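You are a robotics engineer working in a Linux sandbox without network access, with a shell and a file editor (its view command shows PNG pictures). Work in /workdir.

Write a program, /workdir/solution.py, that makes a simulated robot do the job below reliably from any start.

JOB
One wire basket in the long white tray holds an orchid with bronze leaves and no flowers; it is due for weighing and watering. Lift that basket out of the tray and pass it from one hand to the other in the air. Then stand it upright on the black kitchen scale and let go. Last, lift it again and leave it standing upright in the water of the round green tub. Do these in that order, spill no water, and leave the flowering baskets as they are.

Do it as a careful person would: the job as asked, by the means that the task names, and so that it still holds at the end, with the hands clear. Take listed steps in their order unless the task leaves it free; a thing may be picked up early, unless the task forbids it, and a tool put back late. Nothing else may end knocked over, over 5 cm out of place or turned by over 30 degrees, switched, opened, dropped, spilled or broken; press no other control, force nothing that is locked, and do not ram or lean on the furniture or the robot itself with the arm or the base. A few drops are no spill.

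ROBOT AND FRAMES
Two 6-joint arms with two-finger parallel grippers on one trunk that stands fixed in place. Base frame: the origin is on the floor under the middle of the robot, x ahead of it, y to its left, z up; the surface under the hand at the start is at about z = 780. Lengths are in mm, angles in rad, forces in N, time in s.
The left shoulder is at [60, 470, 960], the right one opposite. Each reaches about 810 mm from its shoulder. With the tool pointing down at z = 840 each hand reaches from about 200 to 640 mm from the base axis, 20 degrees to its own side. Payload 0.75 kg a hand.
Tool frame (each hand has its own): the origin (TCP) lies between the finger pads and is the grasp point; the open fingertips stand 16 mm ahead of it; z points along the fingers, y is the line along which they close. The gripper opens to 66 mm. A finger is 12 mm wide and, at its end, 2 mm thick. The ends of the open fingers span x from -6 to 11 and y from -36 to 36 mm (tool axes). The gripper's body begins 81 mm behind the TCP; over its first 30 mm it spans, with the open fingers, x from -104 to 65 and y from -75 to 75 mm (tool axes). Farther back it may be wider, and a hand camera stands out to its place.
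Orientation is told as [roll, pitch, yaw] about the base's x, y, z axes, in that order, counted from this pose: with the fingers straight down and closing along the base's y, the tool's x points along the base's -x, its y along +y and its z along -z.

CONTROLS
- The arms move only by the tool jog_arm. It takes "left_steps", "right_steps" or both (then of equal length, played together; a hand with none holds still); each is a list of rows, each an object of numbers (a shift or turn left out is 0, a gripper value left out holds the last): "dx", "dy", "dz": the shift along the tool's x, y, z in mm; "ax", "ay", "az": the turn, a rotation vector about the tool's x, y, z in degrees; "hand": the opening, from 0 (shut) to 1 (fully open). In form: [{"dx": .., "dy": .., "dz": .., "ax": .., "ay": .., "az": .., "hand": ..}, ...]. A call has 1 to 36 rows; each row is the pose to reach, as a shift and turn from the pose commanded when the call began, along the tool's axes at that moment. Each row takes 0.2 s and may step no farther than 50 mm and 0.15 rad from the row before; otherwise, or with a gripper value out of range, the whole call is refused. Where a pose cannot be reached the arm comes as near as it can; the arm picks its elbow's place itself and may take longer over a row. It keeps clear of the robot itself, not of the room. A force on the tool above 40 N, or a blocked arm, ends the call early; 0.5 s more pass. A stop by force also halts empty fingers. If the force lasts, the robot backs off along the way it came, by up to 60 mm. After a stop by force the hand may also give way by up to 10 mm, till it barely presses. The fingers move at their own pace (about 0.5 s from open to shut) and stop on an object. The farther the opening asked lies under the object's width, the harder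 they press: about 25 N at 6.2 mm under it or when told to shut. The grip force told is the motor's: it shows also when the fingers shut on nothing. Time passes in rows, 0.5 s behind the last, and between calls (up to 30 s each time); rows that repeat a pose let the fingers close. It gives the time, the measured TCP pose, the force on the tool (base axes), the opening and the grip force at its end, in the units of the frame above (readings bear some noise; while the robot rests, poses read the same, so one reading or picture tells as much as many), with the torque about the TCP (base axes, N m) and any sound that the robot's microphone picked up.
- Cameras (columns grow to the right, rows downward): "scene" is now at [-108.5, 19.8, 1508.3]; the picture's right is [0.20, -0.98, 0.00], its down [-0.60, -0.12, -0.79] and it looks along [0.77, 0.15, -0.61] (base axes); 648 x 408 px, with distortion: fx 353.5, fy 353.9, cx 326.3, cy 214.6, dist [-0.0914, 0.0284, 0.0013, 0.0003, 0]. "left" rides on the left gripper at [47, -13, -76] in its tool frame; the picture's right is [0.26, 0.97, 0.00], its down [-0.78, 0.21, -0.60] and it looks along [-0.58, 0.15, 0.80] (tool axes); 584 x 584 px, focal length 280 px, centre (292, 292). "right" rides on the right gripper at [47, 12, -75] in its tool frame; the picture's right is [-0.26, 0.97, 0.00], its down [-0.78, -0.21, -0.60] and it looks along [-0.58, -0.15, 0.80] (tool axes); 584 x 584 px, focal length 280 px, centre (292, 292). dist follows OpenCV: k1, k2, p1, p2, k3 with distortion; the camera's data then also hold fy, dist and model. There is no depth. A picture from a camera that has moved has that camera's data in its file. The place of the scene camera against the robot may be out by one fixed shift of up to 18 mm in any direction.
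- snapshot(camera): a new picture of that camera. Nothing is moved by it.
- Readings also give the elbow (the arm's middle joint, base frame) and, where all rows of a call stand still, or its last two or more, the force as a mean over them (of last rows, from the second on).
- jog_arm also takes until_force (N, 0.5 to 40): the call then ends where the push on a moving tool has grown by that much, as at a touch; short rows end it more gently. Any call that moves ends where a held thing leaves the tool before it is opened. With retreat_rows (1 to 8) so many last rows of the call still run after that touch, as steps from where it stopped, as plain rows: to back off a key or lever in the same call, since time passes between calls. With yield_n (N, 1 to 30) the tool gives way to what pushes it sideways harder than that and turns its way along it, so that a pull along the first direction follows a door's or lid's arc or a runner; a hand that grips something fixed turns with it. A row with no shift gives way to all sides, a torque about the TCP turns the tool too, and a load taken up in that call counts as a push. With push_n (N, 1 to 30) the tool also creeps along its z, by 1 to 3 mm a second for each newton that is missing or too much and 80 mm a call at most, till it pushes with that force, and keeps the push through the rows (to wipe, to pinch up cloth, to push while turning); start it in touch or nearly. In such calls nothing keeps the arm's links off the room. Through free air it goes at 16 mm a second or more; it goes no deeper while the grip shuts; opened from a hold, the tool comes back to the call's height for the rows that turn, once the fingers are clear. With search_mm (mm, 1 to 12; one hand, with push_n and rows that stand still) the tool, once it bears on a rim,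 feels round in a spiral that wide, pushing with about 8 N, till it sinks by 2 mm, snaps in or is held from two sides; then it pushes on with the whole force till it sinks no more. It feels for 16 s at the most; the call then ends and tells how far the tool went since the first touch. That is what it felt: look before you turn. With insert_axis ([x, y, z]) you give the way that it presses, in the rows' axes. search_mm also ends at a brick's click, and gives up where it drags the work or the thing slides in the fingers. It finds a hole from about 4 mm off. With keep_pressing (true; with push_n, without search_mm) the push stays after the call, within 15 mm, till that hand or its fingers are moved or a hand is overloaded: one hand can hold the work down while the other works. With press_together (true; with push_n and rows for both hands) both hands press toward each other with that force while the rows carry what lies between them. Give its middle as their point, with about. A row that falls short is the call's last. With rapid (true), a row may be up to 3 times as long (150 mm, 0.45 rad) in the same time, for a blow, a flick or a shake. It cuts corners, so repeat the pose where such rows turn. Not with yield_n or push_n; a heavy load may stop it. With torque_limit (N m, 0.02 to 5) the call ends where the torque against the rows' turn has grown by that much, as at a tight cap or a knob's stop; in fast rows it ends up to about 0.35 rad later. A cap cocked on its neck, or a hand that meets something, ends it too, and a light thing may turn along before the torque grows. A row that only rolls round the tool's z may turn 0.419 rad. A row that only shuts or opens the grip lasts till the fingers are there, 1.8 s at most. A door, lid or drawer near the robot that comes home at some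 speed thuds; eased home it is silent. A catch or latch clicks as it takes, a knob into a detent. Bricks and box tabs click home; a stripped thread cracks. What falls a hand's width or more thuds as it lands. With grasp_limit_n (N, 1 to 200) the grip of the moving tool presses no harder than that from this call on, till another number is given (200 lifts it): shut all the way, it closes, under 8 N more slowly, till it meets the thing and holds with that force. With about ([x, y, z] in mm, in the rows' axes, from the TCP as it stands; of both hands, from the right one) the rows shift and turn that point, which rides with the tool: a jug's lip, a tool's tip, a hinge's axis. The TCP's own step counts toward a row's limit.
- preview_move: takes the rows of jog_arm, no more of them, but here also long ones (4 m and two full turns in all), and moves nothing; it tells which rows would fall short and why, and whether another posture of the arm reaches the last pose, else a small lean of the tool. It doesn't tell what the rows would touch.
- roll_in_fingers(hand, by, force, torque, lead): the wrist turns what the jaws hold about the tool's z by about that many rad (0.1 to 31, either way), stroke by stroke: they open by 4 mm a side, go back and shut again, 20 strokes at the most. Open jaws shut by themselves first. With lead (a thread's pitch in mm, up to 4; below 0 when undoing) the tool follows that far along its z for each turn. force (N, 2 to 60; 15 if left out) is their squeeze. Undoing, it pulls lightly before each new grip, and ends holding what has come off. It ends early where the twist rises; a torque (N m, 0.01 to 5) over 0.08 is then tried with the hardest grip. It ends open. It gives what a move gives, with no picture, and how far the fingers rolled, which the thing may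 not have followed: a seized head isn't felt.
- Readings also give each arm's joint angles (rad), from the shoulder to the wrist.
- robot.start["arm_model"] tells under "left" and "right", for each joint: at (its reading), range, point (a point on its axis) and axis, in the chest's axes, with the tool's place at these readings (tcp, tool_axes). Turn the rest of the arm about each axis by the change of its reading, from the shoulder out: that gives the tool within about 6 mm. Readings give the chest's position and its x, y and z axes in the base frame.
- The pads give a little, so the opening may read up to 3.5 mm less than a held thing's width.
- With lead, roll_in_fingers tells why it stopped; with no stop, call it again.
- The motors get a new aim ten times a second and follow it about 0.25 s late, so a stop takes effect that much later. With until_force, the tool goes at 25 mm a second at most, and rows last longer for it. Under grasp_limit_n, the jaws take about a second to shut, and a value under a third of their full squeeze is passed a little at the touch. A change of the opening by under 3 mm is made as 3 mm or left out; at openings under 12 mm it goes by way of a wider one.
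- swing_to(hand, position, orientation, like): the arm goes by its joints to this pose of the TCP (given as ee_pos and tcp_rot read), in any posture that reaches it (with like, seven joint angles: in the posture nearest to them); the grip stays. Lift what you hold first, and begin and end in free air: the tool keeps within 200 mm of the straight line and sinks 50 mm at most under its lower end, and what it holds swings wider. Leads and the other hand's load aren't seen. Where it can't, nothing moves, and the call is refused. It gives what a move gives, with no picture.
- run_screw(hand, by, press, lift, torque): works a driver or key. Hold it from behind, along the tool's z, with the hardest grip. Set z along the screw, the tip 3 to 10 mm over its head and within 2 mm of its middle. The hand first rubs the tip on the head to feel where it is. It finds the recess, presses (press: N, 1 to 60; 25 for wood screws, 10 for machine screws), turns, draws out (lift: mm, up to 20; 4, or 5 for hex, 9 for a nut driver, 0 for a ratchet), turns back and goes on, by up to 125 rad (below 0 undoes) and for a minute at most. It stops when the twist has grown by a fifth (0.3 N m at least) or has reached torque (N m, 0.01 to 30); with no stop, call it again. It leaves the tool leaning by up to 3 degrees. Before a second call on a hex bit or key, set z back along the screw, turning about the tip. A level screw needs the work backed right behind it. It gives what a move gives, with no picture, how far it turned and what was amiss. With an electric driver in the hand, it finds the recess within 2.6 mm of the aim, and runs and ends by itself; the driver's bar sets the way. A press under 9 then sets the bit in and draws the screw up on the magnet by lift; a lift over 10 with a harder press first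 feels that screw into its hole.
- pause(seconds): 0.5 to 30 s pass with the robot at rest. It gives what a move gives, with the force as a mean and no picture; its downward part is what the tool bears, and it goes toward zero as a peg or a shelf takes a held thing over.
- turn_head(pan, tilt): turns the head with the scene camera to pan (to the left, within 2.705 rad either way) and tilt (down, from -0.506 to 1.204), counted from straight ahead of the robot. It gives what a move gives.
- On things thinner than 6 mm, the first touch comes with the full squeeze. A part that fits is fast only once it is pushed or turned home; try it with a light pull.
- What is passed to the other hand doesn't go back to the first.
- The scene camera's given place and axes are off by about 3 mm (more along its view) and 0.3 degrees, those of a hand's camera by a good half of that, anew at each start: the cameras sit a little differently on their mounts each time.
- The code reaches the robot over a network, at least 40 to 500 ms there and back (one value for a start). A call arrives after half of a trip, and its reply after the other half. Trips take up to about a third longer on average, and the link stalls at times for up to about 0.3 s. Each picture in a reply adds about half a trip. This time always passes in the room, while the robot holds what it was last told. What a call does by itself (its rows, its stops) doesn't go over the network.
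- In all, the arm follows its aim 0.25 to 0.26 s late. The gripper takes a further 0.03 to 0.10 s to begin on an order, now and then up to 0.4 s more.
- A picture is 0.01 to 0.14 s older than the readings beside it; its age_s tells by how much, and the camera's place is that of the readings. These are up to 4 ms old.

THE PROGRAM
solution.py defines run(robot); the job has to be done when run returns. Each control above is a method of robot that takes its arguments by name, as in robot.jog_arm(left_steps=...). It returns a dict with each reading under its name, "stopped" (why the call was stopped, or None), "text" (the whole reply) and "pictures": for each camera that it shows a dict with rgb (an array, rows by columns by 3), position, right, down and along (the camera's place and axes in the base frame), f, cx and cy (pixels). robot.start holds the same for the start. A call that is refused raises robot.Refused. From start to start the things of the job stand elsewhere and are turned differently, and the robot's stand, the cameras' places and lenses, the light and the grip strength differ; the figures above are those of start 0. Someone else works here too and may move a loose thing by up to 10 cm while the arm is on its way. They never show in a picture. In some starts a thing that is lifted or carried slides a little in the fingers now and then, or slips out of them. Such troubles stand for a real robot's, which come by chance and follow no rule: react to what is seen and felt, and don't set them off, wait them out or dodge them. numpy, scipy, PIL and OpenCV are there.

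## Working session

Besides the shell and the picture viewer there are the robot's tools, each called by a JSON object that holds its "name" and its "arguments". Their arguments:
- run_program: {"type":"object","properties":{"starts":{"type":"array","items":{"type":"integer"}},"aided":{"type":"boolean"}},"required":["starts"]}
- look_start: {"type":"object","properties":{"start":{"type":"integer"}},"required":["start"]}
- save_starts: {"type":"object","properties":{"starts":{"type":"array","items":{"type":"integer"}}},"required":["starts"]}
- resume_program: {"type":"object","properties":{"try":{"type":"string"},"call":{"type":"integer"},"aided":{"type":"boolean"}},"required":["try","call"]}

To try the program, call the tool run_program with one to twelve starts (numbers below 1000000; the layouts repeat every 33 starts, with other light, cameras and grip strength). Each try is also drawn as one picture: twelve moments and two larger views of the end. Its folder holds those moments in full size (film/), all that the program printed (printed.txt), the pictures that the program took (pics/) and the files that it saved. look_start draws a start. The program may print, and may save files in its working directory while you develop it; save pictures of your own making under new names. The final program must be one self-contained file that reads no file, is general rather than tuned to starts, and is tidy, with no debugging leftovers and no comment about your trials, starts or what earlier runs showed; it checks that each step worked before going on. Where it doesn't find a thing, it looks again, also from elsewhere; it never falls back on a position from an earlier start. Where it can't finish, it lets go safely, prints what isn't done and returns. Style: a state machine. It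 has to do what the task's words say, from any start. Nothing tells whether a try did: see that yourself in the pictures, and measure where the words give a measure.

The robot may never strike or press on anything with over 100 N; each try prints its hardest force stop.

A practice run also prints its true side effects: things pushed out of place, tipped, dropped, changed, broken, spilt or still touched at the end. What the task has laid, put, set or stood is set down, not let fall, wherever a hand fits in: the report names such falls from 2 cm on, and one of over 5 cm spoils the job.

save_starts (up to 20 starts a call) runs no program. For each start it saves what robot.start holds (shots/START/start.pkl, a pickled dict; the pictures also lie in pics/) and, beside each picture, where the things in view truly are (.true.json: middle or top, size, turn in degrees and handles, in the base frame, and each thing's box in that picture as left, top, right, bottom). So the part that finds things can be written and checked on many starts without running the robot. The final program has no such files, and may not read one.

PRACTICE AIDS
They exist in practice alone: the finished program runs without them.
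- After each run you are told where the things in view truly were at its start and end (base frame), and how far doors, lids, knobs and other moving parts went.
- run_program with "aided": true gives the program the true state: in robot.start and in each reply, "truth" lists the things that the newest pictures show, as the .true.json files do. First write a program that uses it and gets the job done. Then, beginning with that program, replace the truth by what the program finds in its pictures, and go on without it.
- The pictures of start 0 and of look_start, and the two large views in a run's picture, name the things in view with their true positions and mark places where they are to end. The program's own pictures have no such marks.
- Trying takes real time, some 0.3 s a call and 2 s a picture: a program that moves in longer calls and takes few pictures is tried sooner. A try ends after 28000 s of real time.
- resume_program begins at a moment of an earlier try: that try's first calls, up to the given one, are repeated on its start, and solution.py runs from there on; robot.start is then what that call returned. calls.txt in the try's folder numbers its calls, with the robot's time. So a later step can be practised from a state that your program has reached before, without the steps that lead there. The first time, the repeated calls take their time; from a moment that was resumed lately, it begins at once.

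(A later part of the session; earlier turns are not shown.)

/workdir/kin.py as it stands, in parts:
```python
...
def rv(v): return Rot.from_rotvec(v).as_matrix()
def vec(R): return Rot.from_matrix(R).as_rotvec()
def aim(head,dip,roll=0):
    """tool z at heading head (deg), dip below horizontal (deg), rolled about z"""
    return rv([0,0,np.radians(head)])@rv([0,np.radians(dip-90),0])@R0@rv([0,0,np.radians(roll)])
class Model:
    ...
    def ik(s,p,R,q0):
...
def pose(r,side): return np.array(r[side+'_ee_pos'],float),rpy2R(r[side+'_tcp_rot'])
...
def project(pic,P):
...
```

```bash
cd /workdir; cat > /tmp/d.py <<'E'
import sys;sys.path.insert(0,'/workdir')
from kin import *
import pickle,cv2
ims=[]
for s,ks in ((7,(1,5)),(9,(2,4)),(16,(3,6))):
    log=pickle.load(open(f'runs/003_start{s}/log.pkl','rb'))
    for k in ks:
        ims.append(log[k]['pictures']['left']['rgb'][::-1,::-1,::-1])
cv2.imwrite('v/a.png',np.vstack([np.hstack(ims[0::2]),np.hstack(ims[1::2])]))
E
python3 /tmp/d.py
```

```text
(no output)
```

View /workdir/v/a.png

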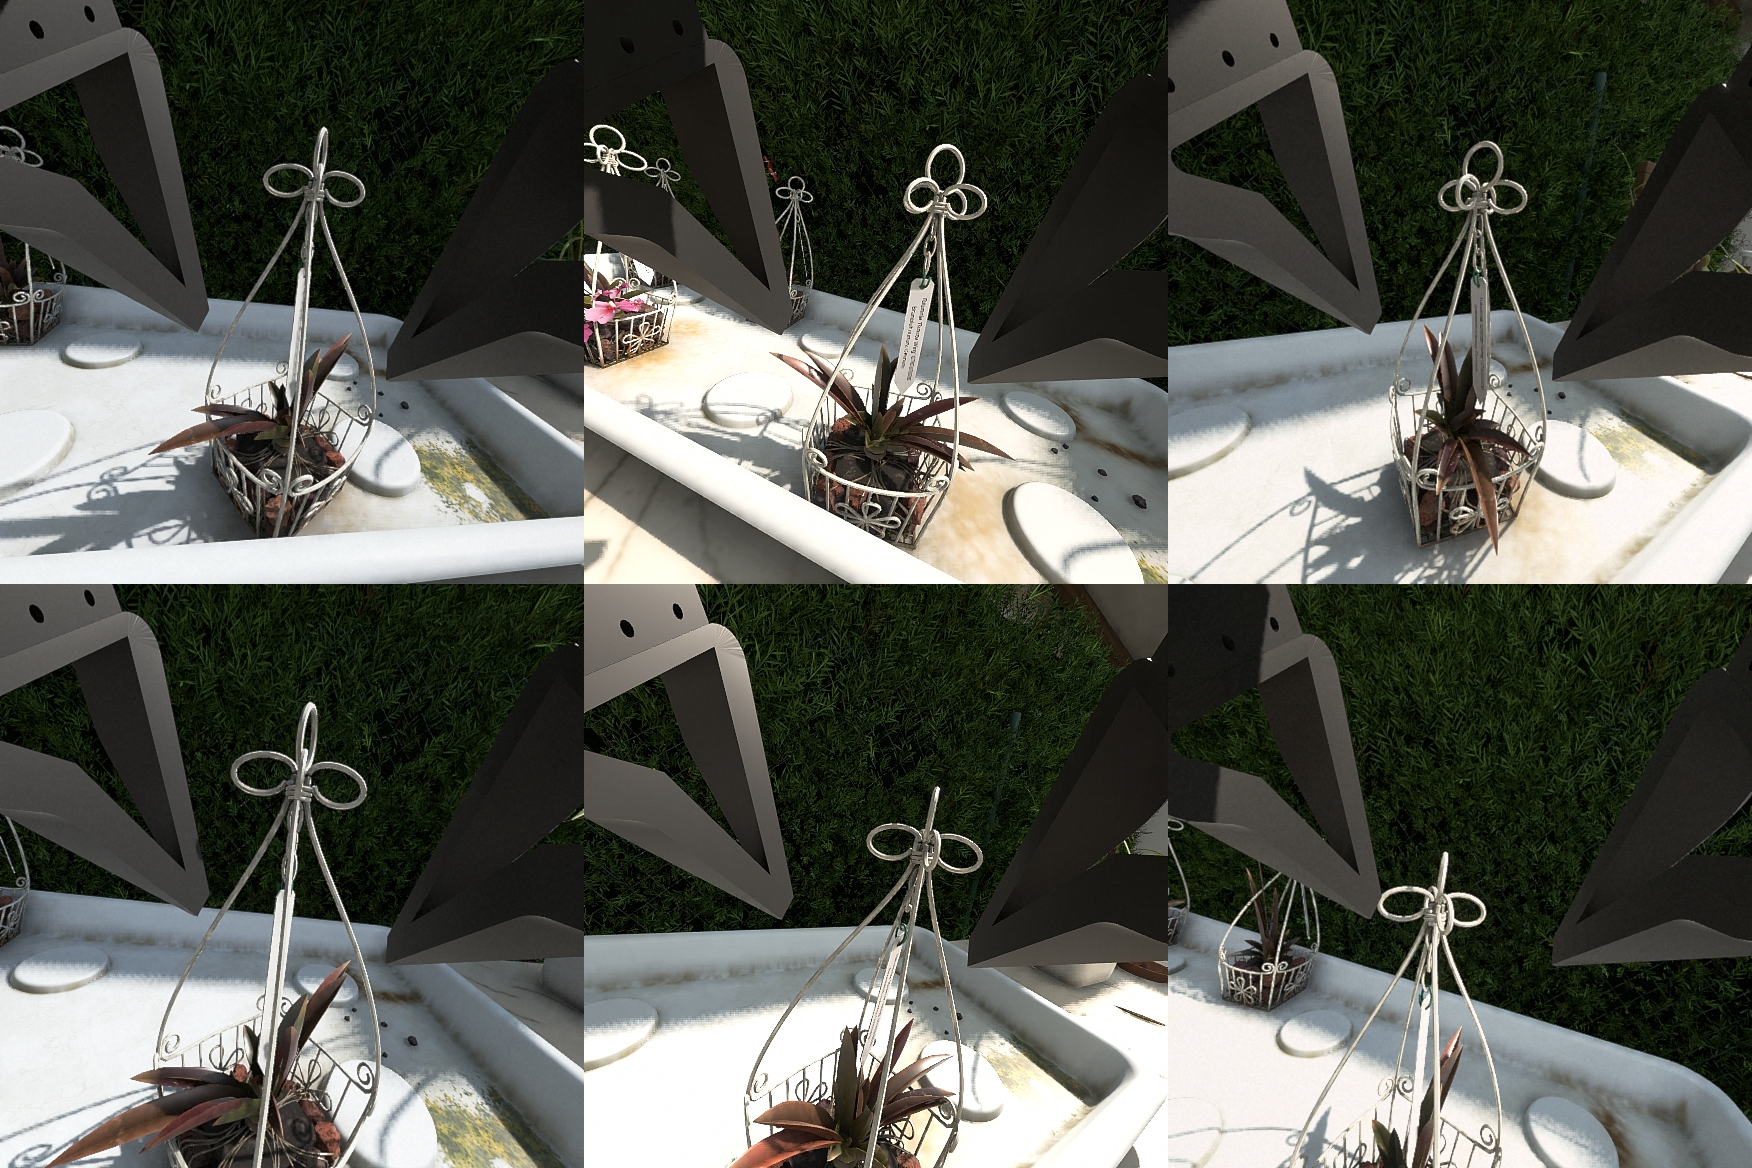

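```bash
cd /workdir; cat > ba.py <<'E'
import sys;sys.path.insert(0,'/workdir')
from kin import *
import pickle,cv2
from scipy.ndimage import map_coordinates
from scipy.interpolate import CubicSpline
from scipy.optimize import least_squares
np.set_printoptions(precision=2,suppress=True,linewidth=150)
HZ=np.array([-145,-120,-90,-60,-35,-15,-5.])
def model(m):
    # origin: collar; m: ring z, ring r, ring az, loop rc, zc, a, b, tilt, ring dx, dy, hanger radii(7), lean x,y (2)
    C=[]
    t=np.linspace(0,2*np.pi,41)
    C.append(np.c_[m[8]+m[1]*np.cos(t)*np.cos(m[2]),m[9]+m[1]*np.cos(t)*np.sin(m[2]),m[0]+m[1]*np.sin(t)])
    t=np.linspace(-2.5,2.7,31)
    lr=m[3]+m[5]*np.cos(t)*np.cos(m[7])-m[6]*np.sin(t)*np.sin(m[7]);lz=m[4]+m[5]*np.cos(t)*np.sin(m[7])+m[6]*np.sin(t)*np.cos(m[7])
    z=np.linspace(-145,-8,46);hr=CubicSpline(HZ,m[10:17])(z)
    for k in range(4):
        c,s=np.cos(k*np.pi/2),np.sin(k*np.pi/2)
        C.append(np.c_[lr*c,lr*s,lz])
        C.append(np.c_[hr*c+m[17]*(z/145)**2,hr*s+m[18]*(z/145)**2,z])
    P=np.vstack([(c[1:]+c[:-1])/2 for c in C]);T=np.vstack([c[1:]-c[:-1] for c in C])
    return P,T/np.linalg.norm(T,axis=1)[:,None]
m0=np.array([24,12.5,0,17,3,12,8.5,0,0,0, 62,56,42,27,15,6.5,3.5,0,0.])
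def proj(Pc,f): return Pc[:,:2]/Pc[:,2:]*f+292
def prep(pic): return np.log(pic['rgb'].min(axis=2).astype(np.float32)+15)
def normals(Pc,Tc,f):
    u=proj(Pc,f);d=proj(Pc+Tc*.1,f)-u;L=np.linalg.norm(d,axis=1);d/=L[:,None]
    return u,np.c_[-d[:,1],d[:,0]],L/(.1*f/Pc[:,2])
def resp(G,u,n,w,ds):
    def at(o):
        p=u[:,None]+n[:,None]*(ds[None]+o[:,None])[...,None]
        return map_coordinates(G,[p[...,1],p[...,0]],order=1,mode='nearest')
    c=(at(-w*.3)+at(0*w)+at(w*.3))/3
    l=at(-w*.5-1.5);r=at(w*.5+1.5)
    return c-(l+r)/2-.5*np.abs(l-r)
def measure(G,f,P,T,R,t,K):
    Pc=P@R.T+t;u,n,L=normals(Pc,T@R.T,f);w=2.6*f/Pc[:,2]
    ds=np.arange(-K,K+.01,.25);S=resp(G,u,n,w,ds)
    j=(S*np.exp(-.5*(ds/K)**2)).argmax(1);s=S[np.arange(len(j)),j]
    ok=(s>.35)&(L>.35)&(u>3).all(1)&(u<580).all(1)
    return u+n*ds[j][:,None],n,ok,s
def track(G,f,P,T,R,t,Ks=(6,4,3,2,2)):
    for K in Ks:
        q,n,ok,s=measure(G,f,P,T,R,t,K)
        def res(x): return np.r_[((proj(P@(rv(x[:3])@R).T+t+x[3:],f)-q)*n).sum(1)[ok],x[:3]*5]
        x=least_squares(res,np.zeros(6),loss='cauchy',f_scale=K/3,x_scale=[.01]*3+[1]*3).x
        R=rv(x[:3])@R;t=t+x[3:]
    q,n,ok,s=measure(G,f,P,T,R,t,1)
    return R,t,ok.mean()
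def camR(pic): return np.array([pic['right'],pic['down'],pic['along']])
if __name__=='__main__':
    views=[]
    P,T=model(m0);top=P[:,2]>-50
    for run in ('002_start0','003_start7','003_start9','003_start16'):
        for s in pickle.load(open(f'runs/{run}/log.pkl','rb')):
            pic=s['pictures']['left'];b=[x for x in s['truth'] if x['name']=='bronze wing basket'][0]
            G=prep(pic);f=pic['f'];Rc=camR(pic)
            B=cv2.morphologyEx(G,cv2.MORPH_TOPHAT,np.ones((11,11)));B=cv2.GaussianBlur(np.clip(B,0,1.2),(0,0),1.2)
            R=Rc@rv([0,0,np.radians(b['yaw']+45)])
            t=Rc@(np.array(b['centre'][:2]+[1005.])-pic['position']);best=(-1,)
            for sc in (.9,.95,1,1.05,1.1):
                u=np.round(proj(P[top]@R.T+t*sc,f)).astype(int)
                Bp=np.pad(B,300);S=sum(Bp[y+240:y+361,x+240:x+361] for x,y in u)
                j=np.unravel_index(S.argmax(),S.shape)
                if S.max()>best[0]: best=(S.max(),sc,j[1]-60,j[0]-60)
            t=t*best[1];t2=t+np.array([best[2],best[3],0])*t[2]/f
            R=rv(np.cross(t/np.linalg.norm(t),t2/np.linalg.norm(t2)))@R
            R,t,sc=track(G,f,P[top],T[top],R,t2)
            views.append(dict(G=G,f=f,R=R,t=t,pic=pic,b=b,run=run))
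    m=m0.copy()
    for it,(K,zmin) in enumerate([(4,-50),(3,-50),(6,-80),(4,-80),(7,-150),(5,-150),(3,-150),(2,-150),(1.5,-150)]):
        P,T=model(m)
        M=[measure(v['G'],v['f'],P,T,v['R'],v['t'],K) for v in views]
        sel=P[:,2]>zmin
        def res(x):
            P,_=model(m+x[:19]);out=[x[:19]*.05,[(m[0]+x[0]+m[1]+x[1]-36.7)*100,(m[1]+x[1]-m0[1])*100]]
            for i,(v,(q,n,ok,s)) in enumerate(zip(views,M)):
                y=x[19+6*i:25+6*i]
                out+= [((proj(P@(rv(y[:3])@v['R']).T+v['t']+y[3:],v['f'])-q)*n).sum(1)[ok&sel],y[:3]*2]
            return np.concatenate(out)
        o=least_squares(res,np.zeros(19+6*len(views)),loss='cauchy',f_scale=K/3,x_scale='jac',max_nfev=8)
        m=m+o.x[:19]
        for i,v in enumerate(views):
            y=o.x[19+6*i:25+6*i];v['R']=rv(y[:3])@v['R'];v['t']=v['t']+y[3:]
        print(m,np.median(np.abs(o.fun)))
    P,T=model(m);ims=[]
    for v in views:
        Rc=camR(v['pic']);Rw=Rc.T@v['R'];pw=Rc.T@v['t']+v['pic']['position']
        camtrue=-v['R'].T@v['t']
        Rb=rv([0,0,np.radians(v['b']['yaw']+45)])
        print(v['run'],'knot err',pw-np.array(v['b']['centre'][:2]+[1005.]),'rot',np.degrees(vec(Rw@Rb.T)),'cam err',Rb@camtrue+np.array(v['b']['centre'][:2]+[1005.])-v['pic']['position'],'d %.0f'%np.linalg.norm(v['t']))
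        im=cv2.resize(v['pic']['rgb'][:,:,::-1],None,fx=2,fy=2)
        for x,y in proj(P@v['R'].T+v['t'],v['f'])*2+.5: cv2.circle(im,(int(x),int(y)),1,(0,0,255),-1)
        c=(proj(v['t'][None],v['f'])[0]*2).astype(int);im=np.pad(im,((600,600),(600,600),(0,0)))
        ims.append(im[c[1]+600-500:c[1]+600+140,c[0]+600-130:c[0]+600+220][::-1,::-1])
    pickle.dump((m,views),open('ba.pkl','wb'))
    cv2.imwrite('v/a.png',np.vstack([np.hstack([ims[i] for i in (1,2,5,10,14)]),np.hstack([ims[i] for i in (18,20,22,26,29)])]))
E
time python3 ba.py
```

```text
[21.71 12.5  -0.1  16.62  3.1  12.82  8.7  -0.2  -0.08 -0.17 61.96 57.94 40.06 28.25 15.98  7.09  4.49 -6.1  20.74] 0.5462560764587197
[ 19.93  12.84  -0.17  16.48   2.44  12.78   8.35  -0.22  -0.18  -0.05  62.26  56.07  46.1   29.66  15.84   6.88   4.37 -11.86  26.42] 0.4286701284098226
[19.4  12.92 -0.22 16.6   2.17 12.67  8.29 -0.25 -0.32  0.31 63.51 54.97 43.73 29.11 15.73  6.75  4.19 -4.82 20.4 ] 0.5886973452067942
[17.94 12.84 -0.22 16.49  0.92 12.48  8.22 -0.25 -0.39  0.39 64.59 48.21 41.82 28.63 15.14  6.36  4.07 -3.92 18.8 ] 0.5140150970234323
[16.96 12.58 -0.22 16.25  0.1  12.42  8.09 -0.25 -0.44  0.42 59.79 47.4  41.71 28.11 14.73  6.01  3.86 -2.76 17.3 ] 0.6916864797361779
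[15.65 12.5  -0.22 16.08 -1.   12.19  8.   -0.25 -0.49  0.44 58.34 47.7  41.38 27.57 14.25  5.7   4.02 -2.13 16.51] 0.6195623935492156
[14.04 12.5  -0.22 15.98 -2.42 12.03  7.95 -0.25 -0.52  0.38 56.7  48.06 40.78 26.96 13.56  5.35  3.82 -1.6  16.16] 0.4972897861596368
[12.31 12.5  -0.23 15.93 -4.03 11.99  7.95 -0.25 -0.54  0.4  55.35 48.11 40.17 26.18 12.79  4.93  3.71 -1.08 16.16] 0.39834791224806526
[10.49 12.5  -0.22 15.88 -5.81 11.98  7.93 -0.24 -0.52  0.37 54.65 48.07 39.56 25.22 11.92  4.62  4.37 -1.07 15.84] 0.3006854700603414
002_start0 knot err [ -1.55 -21.69  25.24] rot [ 3.52 -3.22 -3.19] cam err [ -1.7    9.47 -16.49] d 273
002_start0 knot err [ -4.32 -20.42  22.24] rot [ 3.44 -2.94 -3.47] cam err [ -0.67   8.16 -16.81] d 199
002_start0 knot err [  0.82 -27.99  24.5 ] rot [ 1.43 -1.69 -9.2 ] cam err [  1.96  -3.54 -18.28] d 196
002_start0 knot err [ -4.8  -10.82  13.6 ] rot [ 4.42 -2.72 -2.65] cam err [ -2.11   2.94 -17.05] d 201
002_start0 knot err [-1.65 -7.17 11.98] rot [ 5.24 -2.49 -0.72] cam err [ -0.26   4.38 -16.25] d 152
002_start0 knot err [ -3.12 -16.43  21.38] rot [ 4.12 -3.35 -2.41] cam err [ -0.02   9.03 -16.45] d 153
002_start0 knot err [ -1.51 -24.75  20.97] rot [ 3.5  -2.04 -6.6 ] cam err [  2.19   6.97 -15.11] d 147
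002_start0 knot err [ -8.29 -17.03   2.29] rot [ 5.76  0.79 -1.82] cam err [ 7.05  9.77 -9.35] d 145
002_start0 knot err [-11.42 -18.96   3.43] rot [ 5.6   1.8  -3.07] cam err [  9.2    7.24 -14.37] d 171
003_start7 knot err [-0.9   6.15 19.  ] rot [ 0.87  7.62 -9.33] cam err [ -6.83 -40.45 -47.71] d 216
003_start7 knot err [-10.78  12.73  18.46] rot [-1.68 -1.68 -0.2 ] cam err [  9.9  -12.56 -12.36] d 174
003_start7 knot err [-9.66  7.34 11.76] rot [-1.63  0.61 -0.31] cam err [ 10.08  -7.63 -14.48] d 176
003_start7 knot err [-9.   17.83 22.33] rot [-1.46 -2.27 -0.19] cam err [  7.49 -17.5  -14.53] d 169
003_start7 knot err [-6.78 16.44 21.55] rot [-1.22 -1.44 -0.84] cam err [  5.44 -17.75 -17.35] d 128
003_start7 knot err [-10.1   13.75  17.71] rot [-2.42 -4.08  0.44] cam err [  8.92 -12.    -7.96] d 127
003_start7 knot err [-8.68  8.48 12.87] rot [-1.46  0.25 -0.51] cam err [  8.86 -10.12 -14.2 ] d 141
003_start9 knot err [-9.91 -9.18 16.46] rot [ 1.16 -0.06  1.35] cam err [ 11.46  14.26 -17.57] d 211
003_start9 knot err [ -8.78 -10.11  14.74] rot [1.08 0.12 0.63] cam err [  9.42  11.51 -16.1 ] d 181
003_start9 knot err [ -8.04 -13.81  15.1 ] rot [0.34 0.39 0.66] cam err [  7.95  15.65 -16.15] d 177
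003_start9 knot err [-8.66 -4.94 12.31] rot [ 0.93 -0.6   1.32] cam err [ 11.15   7.66 -12.82] d 180
003_start9 knot err [-6.7  -5.81 13.15] rot [  5.96   7.38 -10.6 ] cam err [ -7.14 -16.44 -36.41] d 142
003_start9 knot err [ -7.1  -10.28  14.57] rot [1.46 0.81 0.79] cam err [  7.91  11.58 -17.4 ] d 135
003_start9 knot err [ -5.64 -13.35  15.64] rot [ 0.42 -0.51  0.85] cam err [  5.53  15.49 -14.29] d 140
003_start16 knot err [-8.09 18.64 -0.13] rot [-3.21  6.06  2.01] cam err [  6.43 -12.73 -20.32] d 212
003_start16 knot err [ 0.45 19.99  0.68] rot [-2.85  3.1   5.71] cam err [ 2.46 -1.36 -9.34] d 181
003_start16 knot err [-8.47 23.96 -2.03] rot [-2.26  2.14  4.92] cam err [ 3.9  -8.8  -6.67] d 181
003_start16 knot err [-0.01 13.18 11.83] rot [-3.43  2.59  2.43] cam err [  5.12  -5.52 -12.76] d 179
003_start16 knot err [-1.66 10.22 12.23] rot [-3.83  2.59  1.92] cam err [  4.13  -6.49 -12.32] d 136
003_start16 knot err [-0.57 17.66  2.57] rot [-2.94  3.02  3.51] cam err [ 1.98 -8.67 -9.13] d 137
003_start16 knot err [-7.7  18.74  0.48] rot [-2.61  1.89  3.71] cam err [  3.4  -11.17  -7.37] d 149
real	0m31.823s
user	0m47.317s
sys	0m0.820s
```

View /workdir/v/a.png

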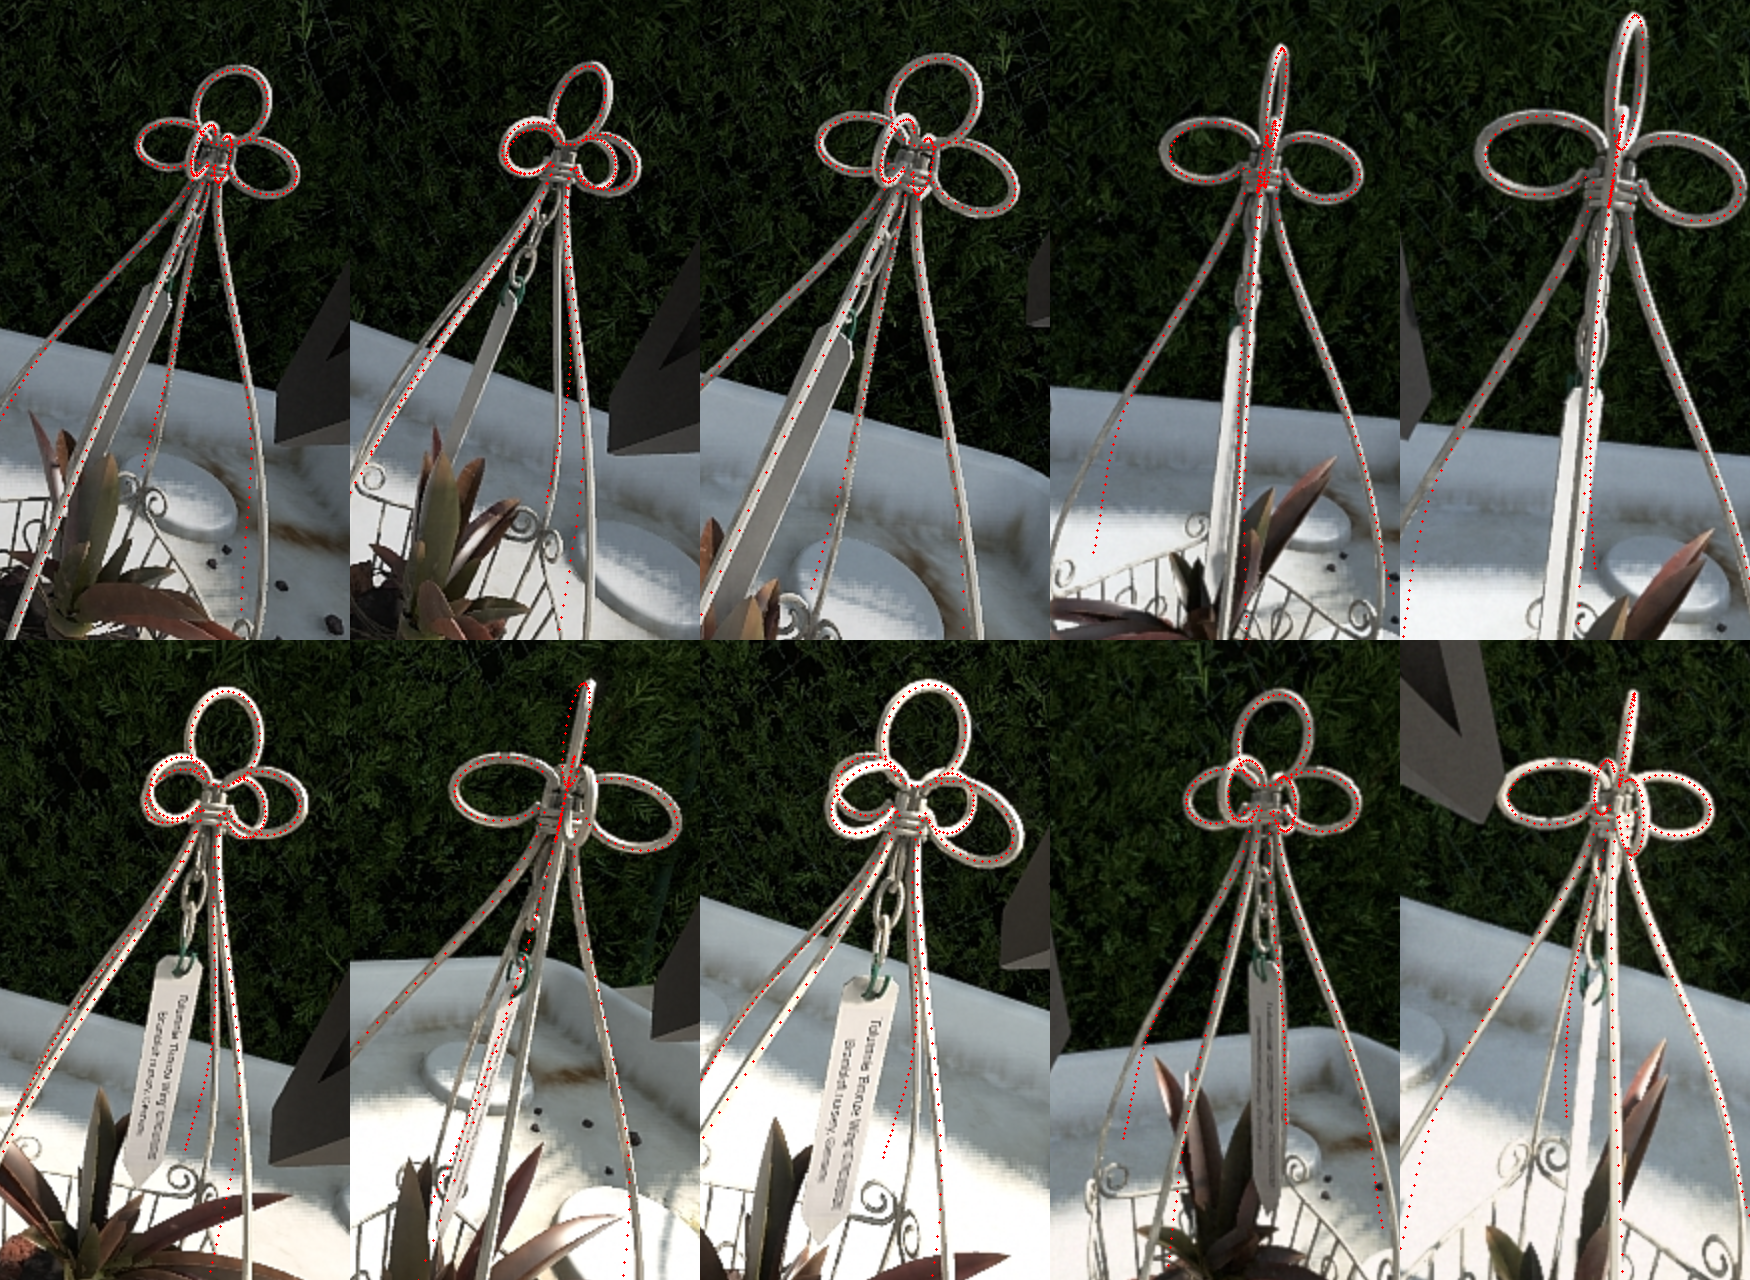

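```bash
cd /workdir; cat > ba2.py <<'E'
from ba import *
import ba
m,views=pickle.load(open('ba.pkl','rb'))
dz=34.7-(m[0]+m[1])
HZ=np.array([-150,-120,-90,-60,-35,-18,-6.])
for v in views: v['t']=v['t']-v['R']@np.array([0,0,dz])
def model(m):
    C=[];t=np.linspace(0,2*np.pi,41);r=12.5
    C.append(np.c_[m[1]+r*np.cos(t)*np.cos(m[0]),m[2]+r*np.cos(t)*np.sin(m[0]),22.2+r*np.sin(t)])
    t=np.linspace(-2.4,2.7,31)
    lr=m[3]+m[5]*np.cos(t)*np.cos(m[7])-m[6]*np.sin(t)*np.sin(m[7]);lz=m[4]+m[5]*np.cos(t)*np.sin(m[7])+m[6]*np.sin(t)*np.cos(m[7])
    z=np.linspace(-150,-8,49);H=m[8:64].reshape(4,7,2)
    for k in range(4):
        a=k*np.pi/2+m[64+k];c,s=np.cos(a),np.sin(a)
        C.append(np.c_[lr*c,lr*s,lz])
        C.append(np.c_[CubicSpline(HZ,H[k])(z),z])
    P=np.vstack([(c[1:]+c[:-1])/2 for c in C]);T=np.vstack([c[1:]-c[:-1] for c in C])
    return P,T/np.linalg.norm(T,axis=1)[:,None]
hr=np.array([62,55,43.5,30,16.5,8.3,4.3]);lean=np.outer(-HZ/150,[-3,8])
H=np.array([np.outer(hr,[np.cos(k*np.pi/2),np.sin(k*np.pi/2)])+lean for k in range(4)])
m=np.r_[-.22,-.5,.4,m[3],m[4]+dz,m[5:8],H.ravel(),np.zeros(4)]
def measure2(G,f,P,T,R,t,K):
    q,n,ok,s=measure(G,f,P,T,R,t,K)
    q2,_,ok2,s2=measure(-G*3,f,P,T,R,t,K)
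    u=proj(P@R.T+t,f);bg=map_coordinates(cv2.medianBlur(G.astype(np.float32),5),[u[:,1],u[:,0]],order=0,mode='nearest')
    alt=(P[:,2]<-55)&~ok&ok2
    q[alt]=q2[alt];return q,n,ok|alt,s
N=len(m)
from scipy.sparse import lil_matrix
for it,(K,zmin) in enumerate([(3,-60),(4,-80),(6,-100),(6,-130),(6,-150),(4,-150),(3,-150),(2,-150),(1.5,-150),(1.5,-150)]):
    P,T=model(m)
    if it in(3,6):
        for v in views:
            best=None
            for a in (0,-.2,.2):
                for b in (0,.12,-.12):
                    o=track(v['G'],v['f'],P,T,rv([b,0,0])@v['R']@rv([0,0,a]),v['t'],(5,4,3,2))
                    if best is None or o[2]>best[2]+.01:best=o
            v['R'],v['t']=best[:2]
    M=[measure2(v['G'],v['f'],P,T,v['R'],v['t'],K) for v in views]
    sel=P[:,2]>zmin
    for gn in range(3):
        def resv(P,v,Mv,y): return ((proj(P@(rv(y[:3])@v['R']).T+v['t']+y[3:],v['f'])-Mv[0])*Mv[1]).sum(1)[Mv[2]&sel]
        P,_=model(m);Ps=[model(m+np.eye(N)[i]*1e-3)[0] for i in range(N)]
        n=N+6*len(views);A=np.zeros((n,n));g=np.zeros(n);allr=[]
        for i,(v,Mv) in enumerate(zip(views,M)):
            r0=resv(P,v,Mv,np.zeros(6));allr.append(r0)
            J=np.array([(resv(p,v,Mv,np.zeros(6))-r0)/1e-3 for p in Ps]+[(resv(P,v,Mv,np.eye(6)[j]*1e-4)-r0)/1e-4 for j in range(6)]).T
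            w=1/(1+(r0/(K/3))**2);idx=np.r_[np.arange(N),N+6*i+np.arange(6)]
            A[np.ix_(idx,idx)]+=J.T@(J*w[:,None]);g[idx]+=J.T@(w*r0)
        A+=np.eye(n)*.3
        c=np.zeros(n);c[64:68]=1;A+=1e6*np.outer(c,c);g+=1e6*c*m[64:68].sum()
        x=-np.linalg.solve(A,g);m=m+x[:N]
        for i,v in enumerate(views):
            y=x[N+6*i:N+6*i+6];v['R']=rv(y[:3])@v['R'];v['t']=v['t']+y[3:]
    print(m[:8],m[64:],np.median(np.abs(np.concatenate(allr))))
print(m[8:64].reshape(4,14))
P,T=model(m);ims=[]
for v in views:
    Rc=camR(v['pic']);Rw=Rc.T@v['R'];pw=Rc.T@v['t']+v['pic']['position']
    camtrue=-v['R'].T@v['t'];Rb=rv([0,0,np.radians(v['b']['yaw']+45)]);k=np.array(v['b']['handles'][0])
    print(v['run'][4:],'knot err',pw-k,'rot',np.degrees(vec(Rw@Rb.T)),'cam err',Rb@camtrue+k-v['pic']['position'],'d %.0f'%np.linalg.norm(v['t']))
    im=cv2.resize(v['pic']['rgb'][:,:,::-1],None,fx=2,fy=2)
    for x,y in proj(P@v['R'].T+v['t'],v['f'])*2+.5: cv2.circle(im,(int(x),int(y)),1,(0,0,255),-1)
    for z in (-223,):
        for a in (30,35):
            sq=np.array([[a*1.414*np.cos(k*np.pi/2)-3.2,a*1.414*np.sin(k*np.pi/2)+8.4,z] for k in range(4)])
            cv2.polylines(im,[(proj(sq@v['R'].T+v['t'],v['f'])*2+.5).astype(np.int32)],True,(255,200,0),1)
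    c=(proj(v['t'][None],v['f'])[0]*2).astype(int);im=np.pad(im,((800,800),(800,800),(0,0)))
    ims.append(im[c[1]+800-720:c[1]+800+120,c[0]+800-130:c[0]+800+270][::-1,::-1])
pickle.dump((m,views),open('ba2.pkl','wb'))
cv2.imwrite('v/a.png',np.hstack([ims[i] for i in (1,10,18,26)]))
E
time python3 ba2.py
```

```text
[-0.22 -0.38  0.61 15.86  5.85 12.21  7.93 -0.22] [ 0.02  0.01 -0.02 -0.  ] 0.40705578642246454
[-0.21 -0.34  0.73 15.83  5.82 12.37  7.94 -0.22] [ 0.03  0.01 -0.03 -0.01] 0.44739952989861004
[-0.21 -0.31  0.75 15.88  5.72 12.43  7.96 -0.22] [ 0.04  0.01 -0.04 -0.01] 0.5352547600399983
[-0.21 -0.42  0.77 15.88  5.69 12.49  7.95 -0.22] [ 0.04  0.01 -0.03 -0.01] 0.5593407502877439
[-0.21 -0.41  0.74 15.93  5.69 12.48  7.96 -0.22] [ 0.04  0.01 -0.03 -0.01] 0.580681123159996
[-0.21 -0.39  0.74 15.91  5.73 12.45  7.95 -0.22] [ 0.04  0.01 -0.03 -0.01] 0.5124424726861029
[-0.21 -0.38  0.71 15.83  5.8  12.49  7.94 -0.21] [ 0.04  0.01 -0.03 -0.01] 0.4431066233673928
[-0.21 -0.36  0.7  15.8   5.84 12.49  7.93 -0.21] [ 0.03  0.01 -0.03 -0.01] 0.34272260018026857
[-0.21 -0.35  0.7  15.76  5.87 12.48  7.92 -0.21] [ 0.03  0.01 -0.03 -0.01] 0.26839199531491387
[-0.21 -0.34  0.71 15.73  5.89 12.49  7.92 -0.21] [ 0.03  0.01 -0.03 -0.01] 0.2630147641537268
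[[ 59.62   8.66  53.87   8.83  43.63   7.35  29.67   5.18  16.97   3.18   9.05   1.76   4.65   1.28]
 [ -3.75  69.56  -3.33  64.41  -3.08  52.77  -2.35  36.74  -1.25  20.83  -0.49  10.93  -0.11   5.57]
 [-64.62   8.25 -60.01   7.65 -49.55   6.56 -34.1    4.55 -19.29   2.33 -10.24   1.38  -5.2    0.33]
 [ -3.87 -49.99  -2.14 -48.22  -1.07 -37.79  -0.16 -25.73   0.27 -14.72   0.08  -7.87  -0.47  -4.21]]
start0 knot err [ -8.54 -20.49  11.53] rot [ 4.05 -3.35 -4.68] cam err [ 3.93  2.51 -2.63] d 277
start0 knot err [-11.74 -19.25   8.65] rot [ 3.88 -3.95 -4.9 ] cam err [ 5.84  2.91 -0.14] d 200
start0 knot err [ -8.38 -26.53  10.84] rot [ 3.43 -2.78 -6.13] cam err [ 9.84  5.52 -0.49] d 194
start0 knot err [-12.08  -9.64  -0.07] rot [ 4.11 -4.47 -2.85] cam err [5.38 2.25 1.99] d 202
start0 knot err [-11.81  -3.33  -1.74] rot [  1.67  -7.63 -23.44] cam err [-17.61 -48.73  16.6 ] d 149
start0 knot err [-11.11 -14.79   7.74] rot [ 4.69 -4.07 -3.95] cam err [ 7.47  4.27 -1.22] d 152
start0 knot err [-10.04 -22.95   7.24] rot [ 4.44 -1.74 -5.53] cam err [10.86  8.41 -2.  ] d 146
start0 knot err [-16.04 -15.42 -11.22] rot [ 6.11 -0.62 -3.64] cam err [12.68  5.02  7.35] d 145
start0 knot err [-19.   -17.56 -10.13] rot [ 5.58 -0.52 -4.61] cam err [14.02  2.88  5.75] d 171
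start7 knot err [-11.5    2.33   6.51] rot [-1.42 -2.7  -1.14] cam err [11.88 -6.95  3.97] d 204
start7 knot err [-8.79  4.47  4.96] rot [ 0.42 12.6  -6.27] cam err [ 13.1  -22.8  -41.46] d 172
start7 knot err [-7.92 -1.39 -1.9 ] rot [-0.64  0.84 -0.88] cam err [ 8.59 -1.12 -0.97] d 174
start7 knot err [-6.73  9.28  8.54] rot [-1.07 -2.07 -1.04] cam err [  4.19 -11.29  -1.9 ] d 167
start7 knot err [-4.78  8.15  7.8 ] rot [-1.32 -2.49 -1.33] cam err [  3.2  -10.61  -1.65] d 127
start7 knot err [-7.27  4.78  4.16] rot [-0.69  0.07 -1.94] cam err [ 6.58 -8.81 -4.05] d 126
start7 knot err [-6.34 -0.16 -0.86] rot [-0.43  1.17 -1.2 ] cam err [ 6.39 -2.92 -2.18] d 143
start9 knot err [-8.36 -0.73  2.72] rot [ 0.16 -0.65  0.46] cam err [ 9.22  2.43 -0.62] d 214
start9 knot err [-7.65 -1.58  1.09] rot [ 0.28 -0.25  0.43] cam err [ 7.99  2.81 -0.6 ] d 180
start9 knot err [-5.07 -4.97  1.82] rot [-0.2  -1.33  0.53] cam err [4.6  6.64 2.19] d 178
start9 knot err [-7.17  3.24 -1.25] rot [ 0.5  -0.24  0.21] cam err [ 7.54 -2.86  0.8 ] d 180
start9 knot err [-6.4   2.76 -0.46] rot [ 0.43 -0.16  0.32] cam err [ 6.96 -2.1   0.03] d 142
start9 knot err [-6.79 -1.55  0.85] rot [ 0.09 -0.72  0.29] cam err [6.94 2.19 0.68] d 134
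start9 knot err [-5.17 -4.8   1.94] rot [-0.22 -1.16  0.81] cam err [5.46 6.65 0.79] d 141
start16 knot err [  1.49  12.92 -14.43] rot [-2.65  5.02  1.97] cam err [-3.92 -7.46 -2.75] d 217
start16 knot err [  4.77  15.   -13.1 ] rot [-2.77  3.71  3.19] cam err [-3.56 -4.91  2.43] d 178
start16 knot err [ -2.66  18.75 -15.67] rot [-2.16  2.97  4.14] cam err [-1.57 -6.43  4.63] d 180
start16 knot err [ 6.41  7.58 -1.97] rot [-4.2   2.75  0.95] cam err [-4.35 -4.35  1.76] d 178
start16 knot err [ 4.61  4.66 -1.56] rot [-4.05  2.98  0.47] cam err [-4.65 -4.61  0.87] d 136
start16 knot err [  4.7   12.56 -11.23] rot [-2.89  3.13  2.59] cam err [-4.14 -6.4   4.41] d 135
start16 knot err [ -2.59  13.17 -12.89] rot [-1.87  1.37  3.83] cam err [-1.81 -5.49  7.98] d 150
real	0m22.440s
user	0m25.753s
sys	0m1.036s
```

View /workdir/v/a.png

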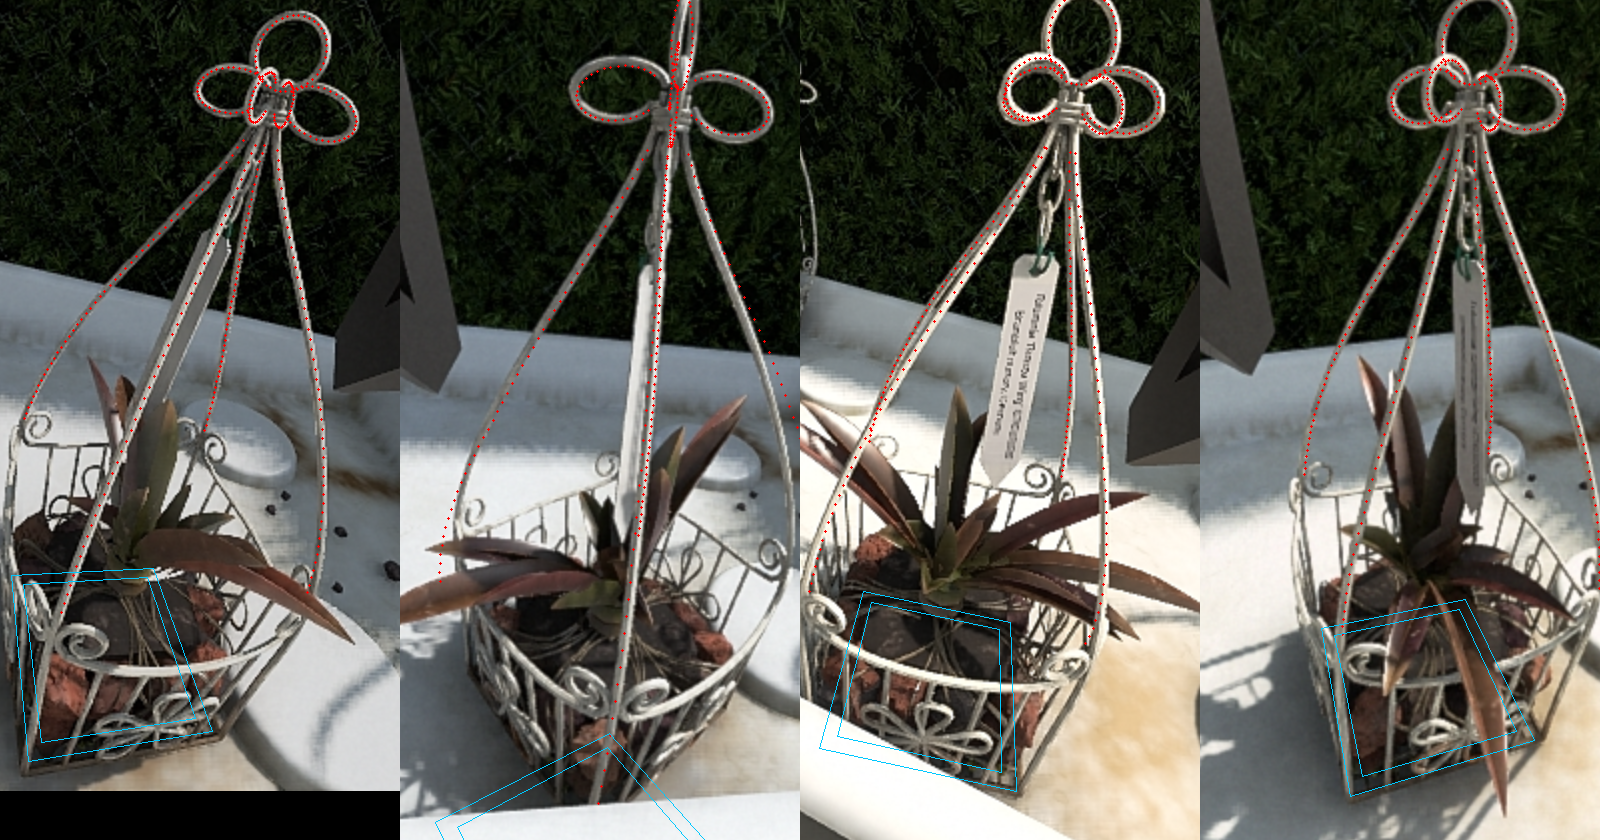

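```bash
cd /workdir; cat > /tmp/e.py <<'E'
import sys;sys.path.insert(0,'/workdir')
from kin import *
import pickle,cv2
np.set_printoptions(precision=2,suppress=True)
log=pickle.load(open('runs/003_start9/log.pkl','rb'))
s=log[4];pic=s['pictures']['left'];p,R=pose(s['r'],'left')
# rectify onto the finger's inner plane
ims=[]
for y in (33,-33):
    zz,xx=np.meshgrid(np.arange(-80,30,.2),np.arange(-45,45,.2))
    P=np.stack([xx,xx*0+y,zz],-1).reshape(-1,3)@R.T+p
    u=project(pic,P).reshape(xx.shape+(2,)).astype(np.float32)
    im=cv2.remap((255*(pic['rgb'][:,:,::-1]/255)**.5).astype(np.uint8),u[...,0],u[...,1],cv2.INTER_LINEAR)
    for z in range(-80,30,10): cv2.line(im,((z+80)*5,0),((z+80)*5,449),(0,0,255) if z==0 else (255,200,0),1)
    for x in range(-40,45,10): cv2.line(im,(0,(x+45)*5),(549,(x+45)*5),(0,0,255) if x==0 else (255,200,0),1)
    ims.append(im)
cv2.imwrite('v/a.png',np.hstack(ims))
print(R.T@(pic['position']-p),R.T@pic['right'],R.T@pic['down'],R.T@pic['along'])
d=pickle.load(open('/workdir/shots/0/start.pkl','rb'))
L=Model(d,'left');Rm=Model(d,'right')
def show(M,p,h,dip=0,q0=None):
    az=np.arctan2(p[1]-M.pt[0][1],p[0]-60)*M.ax[0][2]
    q,e=M.ik(np.array(p,float),aim(h,dip),[az,0,0,2,0,-.6,0]);print(p,h,dip,q,round(e,1))
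for p,h in [([802,364,985],-8),([802,364,1080],-8),([802,364,985],-28),([802,364,985],12),([670,284,985],-17),([570,314,985],-17),([500,200,1080],-40),([450,20,1080],-60),([450,20,1080],-90),([400,20,1050],-90),([500,20,1050],-90)]: show(L,p,h)
for p,h in [([450,20,1055],90),([450,-80,1055],90),([378,70,1055],90),([378,70,1000],60),([428,70,1000],56),([428,70,1130],56),([480,-250,1130],28),([480,-250,987],28),([580,-150,1130],32),([400,-290,987],28)]: show(Rm,p,h)
E
python3 /tmp/e.py
```

```text
[ 47.26 -11.67 -75.87] [0.25 0.97 0.  ] [-0.78  0.2  -0.6 ] [-0.58  0.15  0.8 ]
[802, 364, 985] -8 0 [ 0.14  0.9   0.    1.06  0.01 -0.39 -0.01] 0.0
[802, 364, 1080] -8 0 [ 0.14  0.78  0.    0.95  0.02 -0.17 -0.02] 0.0
[802, 364, 985] -28 0 [ 0.02  0.97  0.    0.92 -1.01 -0.56  0.93] 0.0
[802, 364, 985] 12 0 [ 0.26  0.97  0.    0.92  1.02 -0.56 -0.94] 0.0
[670, 284, 985] -17 0 [ 0.3   0.57  0.    1.72 -0.   -0.71  0.  ] 0.0
[570, 314, 985] -17 0 [ 0.3   0.33  0.    2.17  0.   -0.92 -0.  ] 0.0
[500, 200, 1080] -40 0 [ 0.46  0.06  0.    2.14 -0.4  -0.66  0.32] 0.0
[450, 20, 1080] -60 0 [ 0.76  0.29  0.    1.81 -0.53 -0.59  0.45] 0.0
[450, 20, 1080] -90 0 [ 0.57  0.47  0.    1.52 -1.32 -1.05  1.09] 0.0
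[400, 20, 1050] -90 0 [ 0.63  0.4   0.    1.75 -1.19 -1.05  0.89] 0.0
[500, 20, 1050] -90 0 [ 0.52  0.65  0.    1.31 -1.36 -1.09  1.13] 0.0
[450, 20, 1055] 90 0 [ 0.64  0.57  0.    1.42 -1.27 -1.    1.05] 0.0
[450, -80, 1055] 90 0 [ 0.45  0.42  0.    1.69 -1.33 -1.18  0.98] 0.0
[378, 70, 1055] 90 0 [ 0.82  0.51  0.    1.53 -1.12 -0.86  0.93] 0.0
[378, 70, 1000] 60 0 [ 1.03  0.51  0.    1.76 -0.02 -0.7   0.01] 0.0
[428, 70, 1000] 56 0 [ 0.97  0.58  0.    1.64 -0.01 -0.64  0.01] 0.0
[428, 70, 1130] 56 0 [ 0.97  0.38  0.    1.48 -0.02 -0.29  0.02] 0.0
[480, -250, 1130] 28 0 [ 0.48 -0.17  0.    2.21 -0.02 -0.47  0.02] 0.0
[480, -250, 987] 28 0 [ 0.48  0.2   0.    2.39 -0.01 -1.02  0.01] 0.0
[580, -150, 1130] 32 0 [ 0.55  0.24  0.    1.69 -0.03 -0.36  0.03] 0.0
[400, -290, 987] 28 0 [ 0.48  0.    0.    2.71 -0.   -1.14  0.  ] 0.0
```

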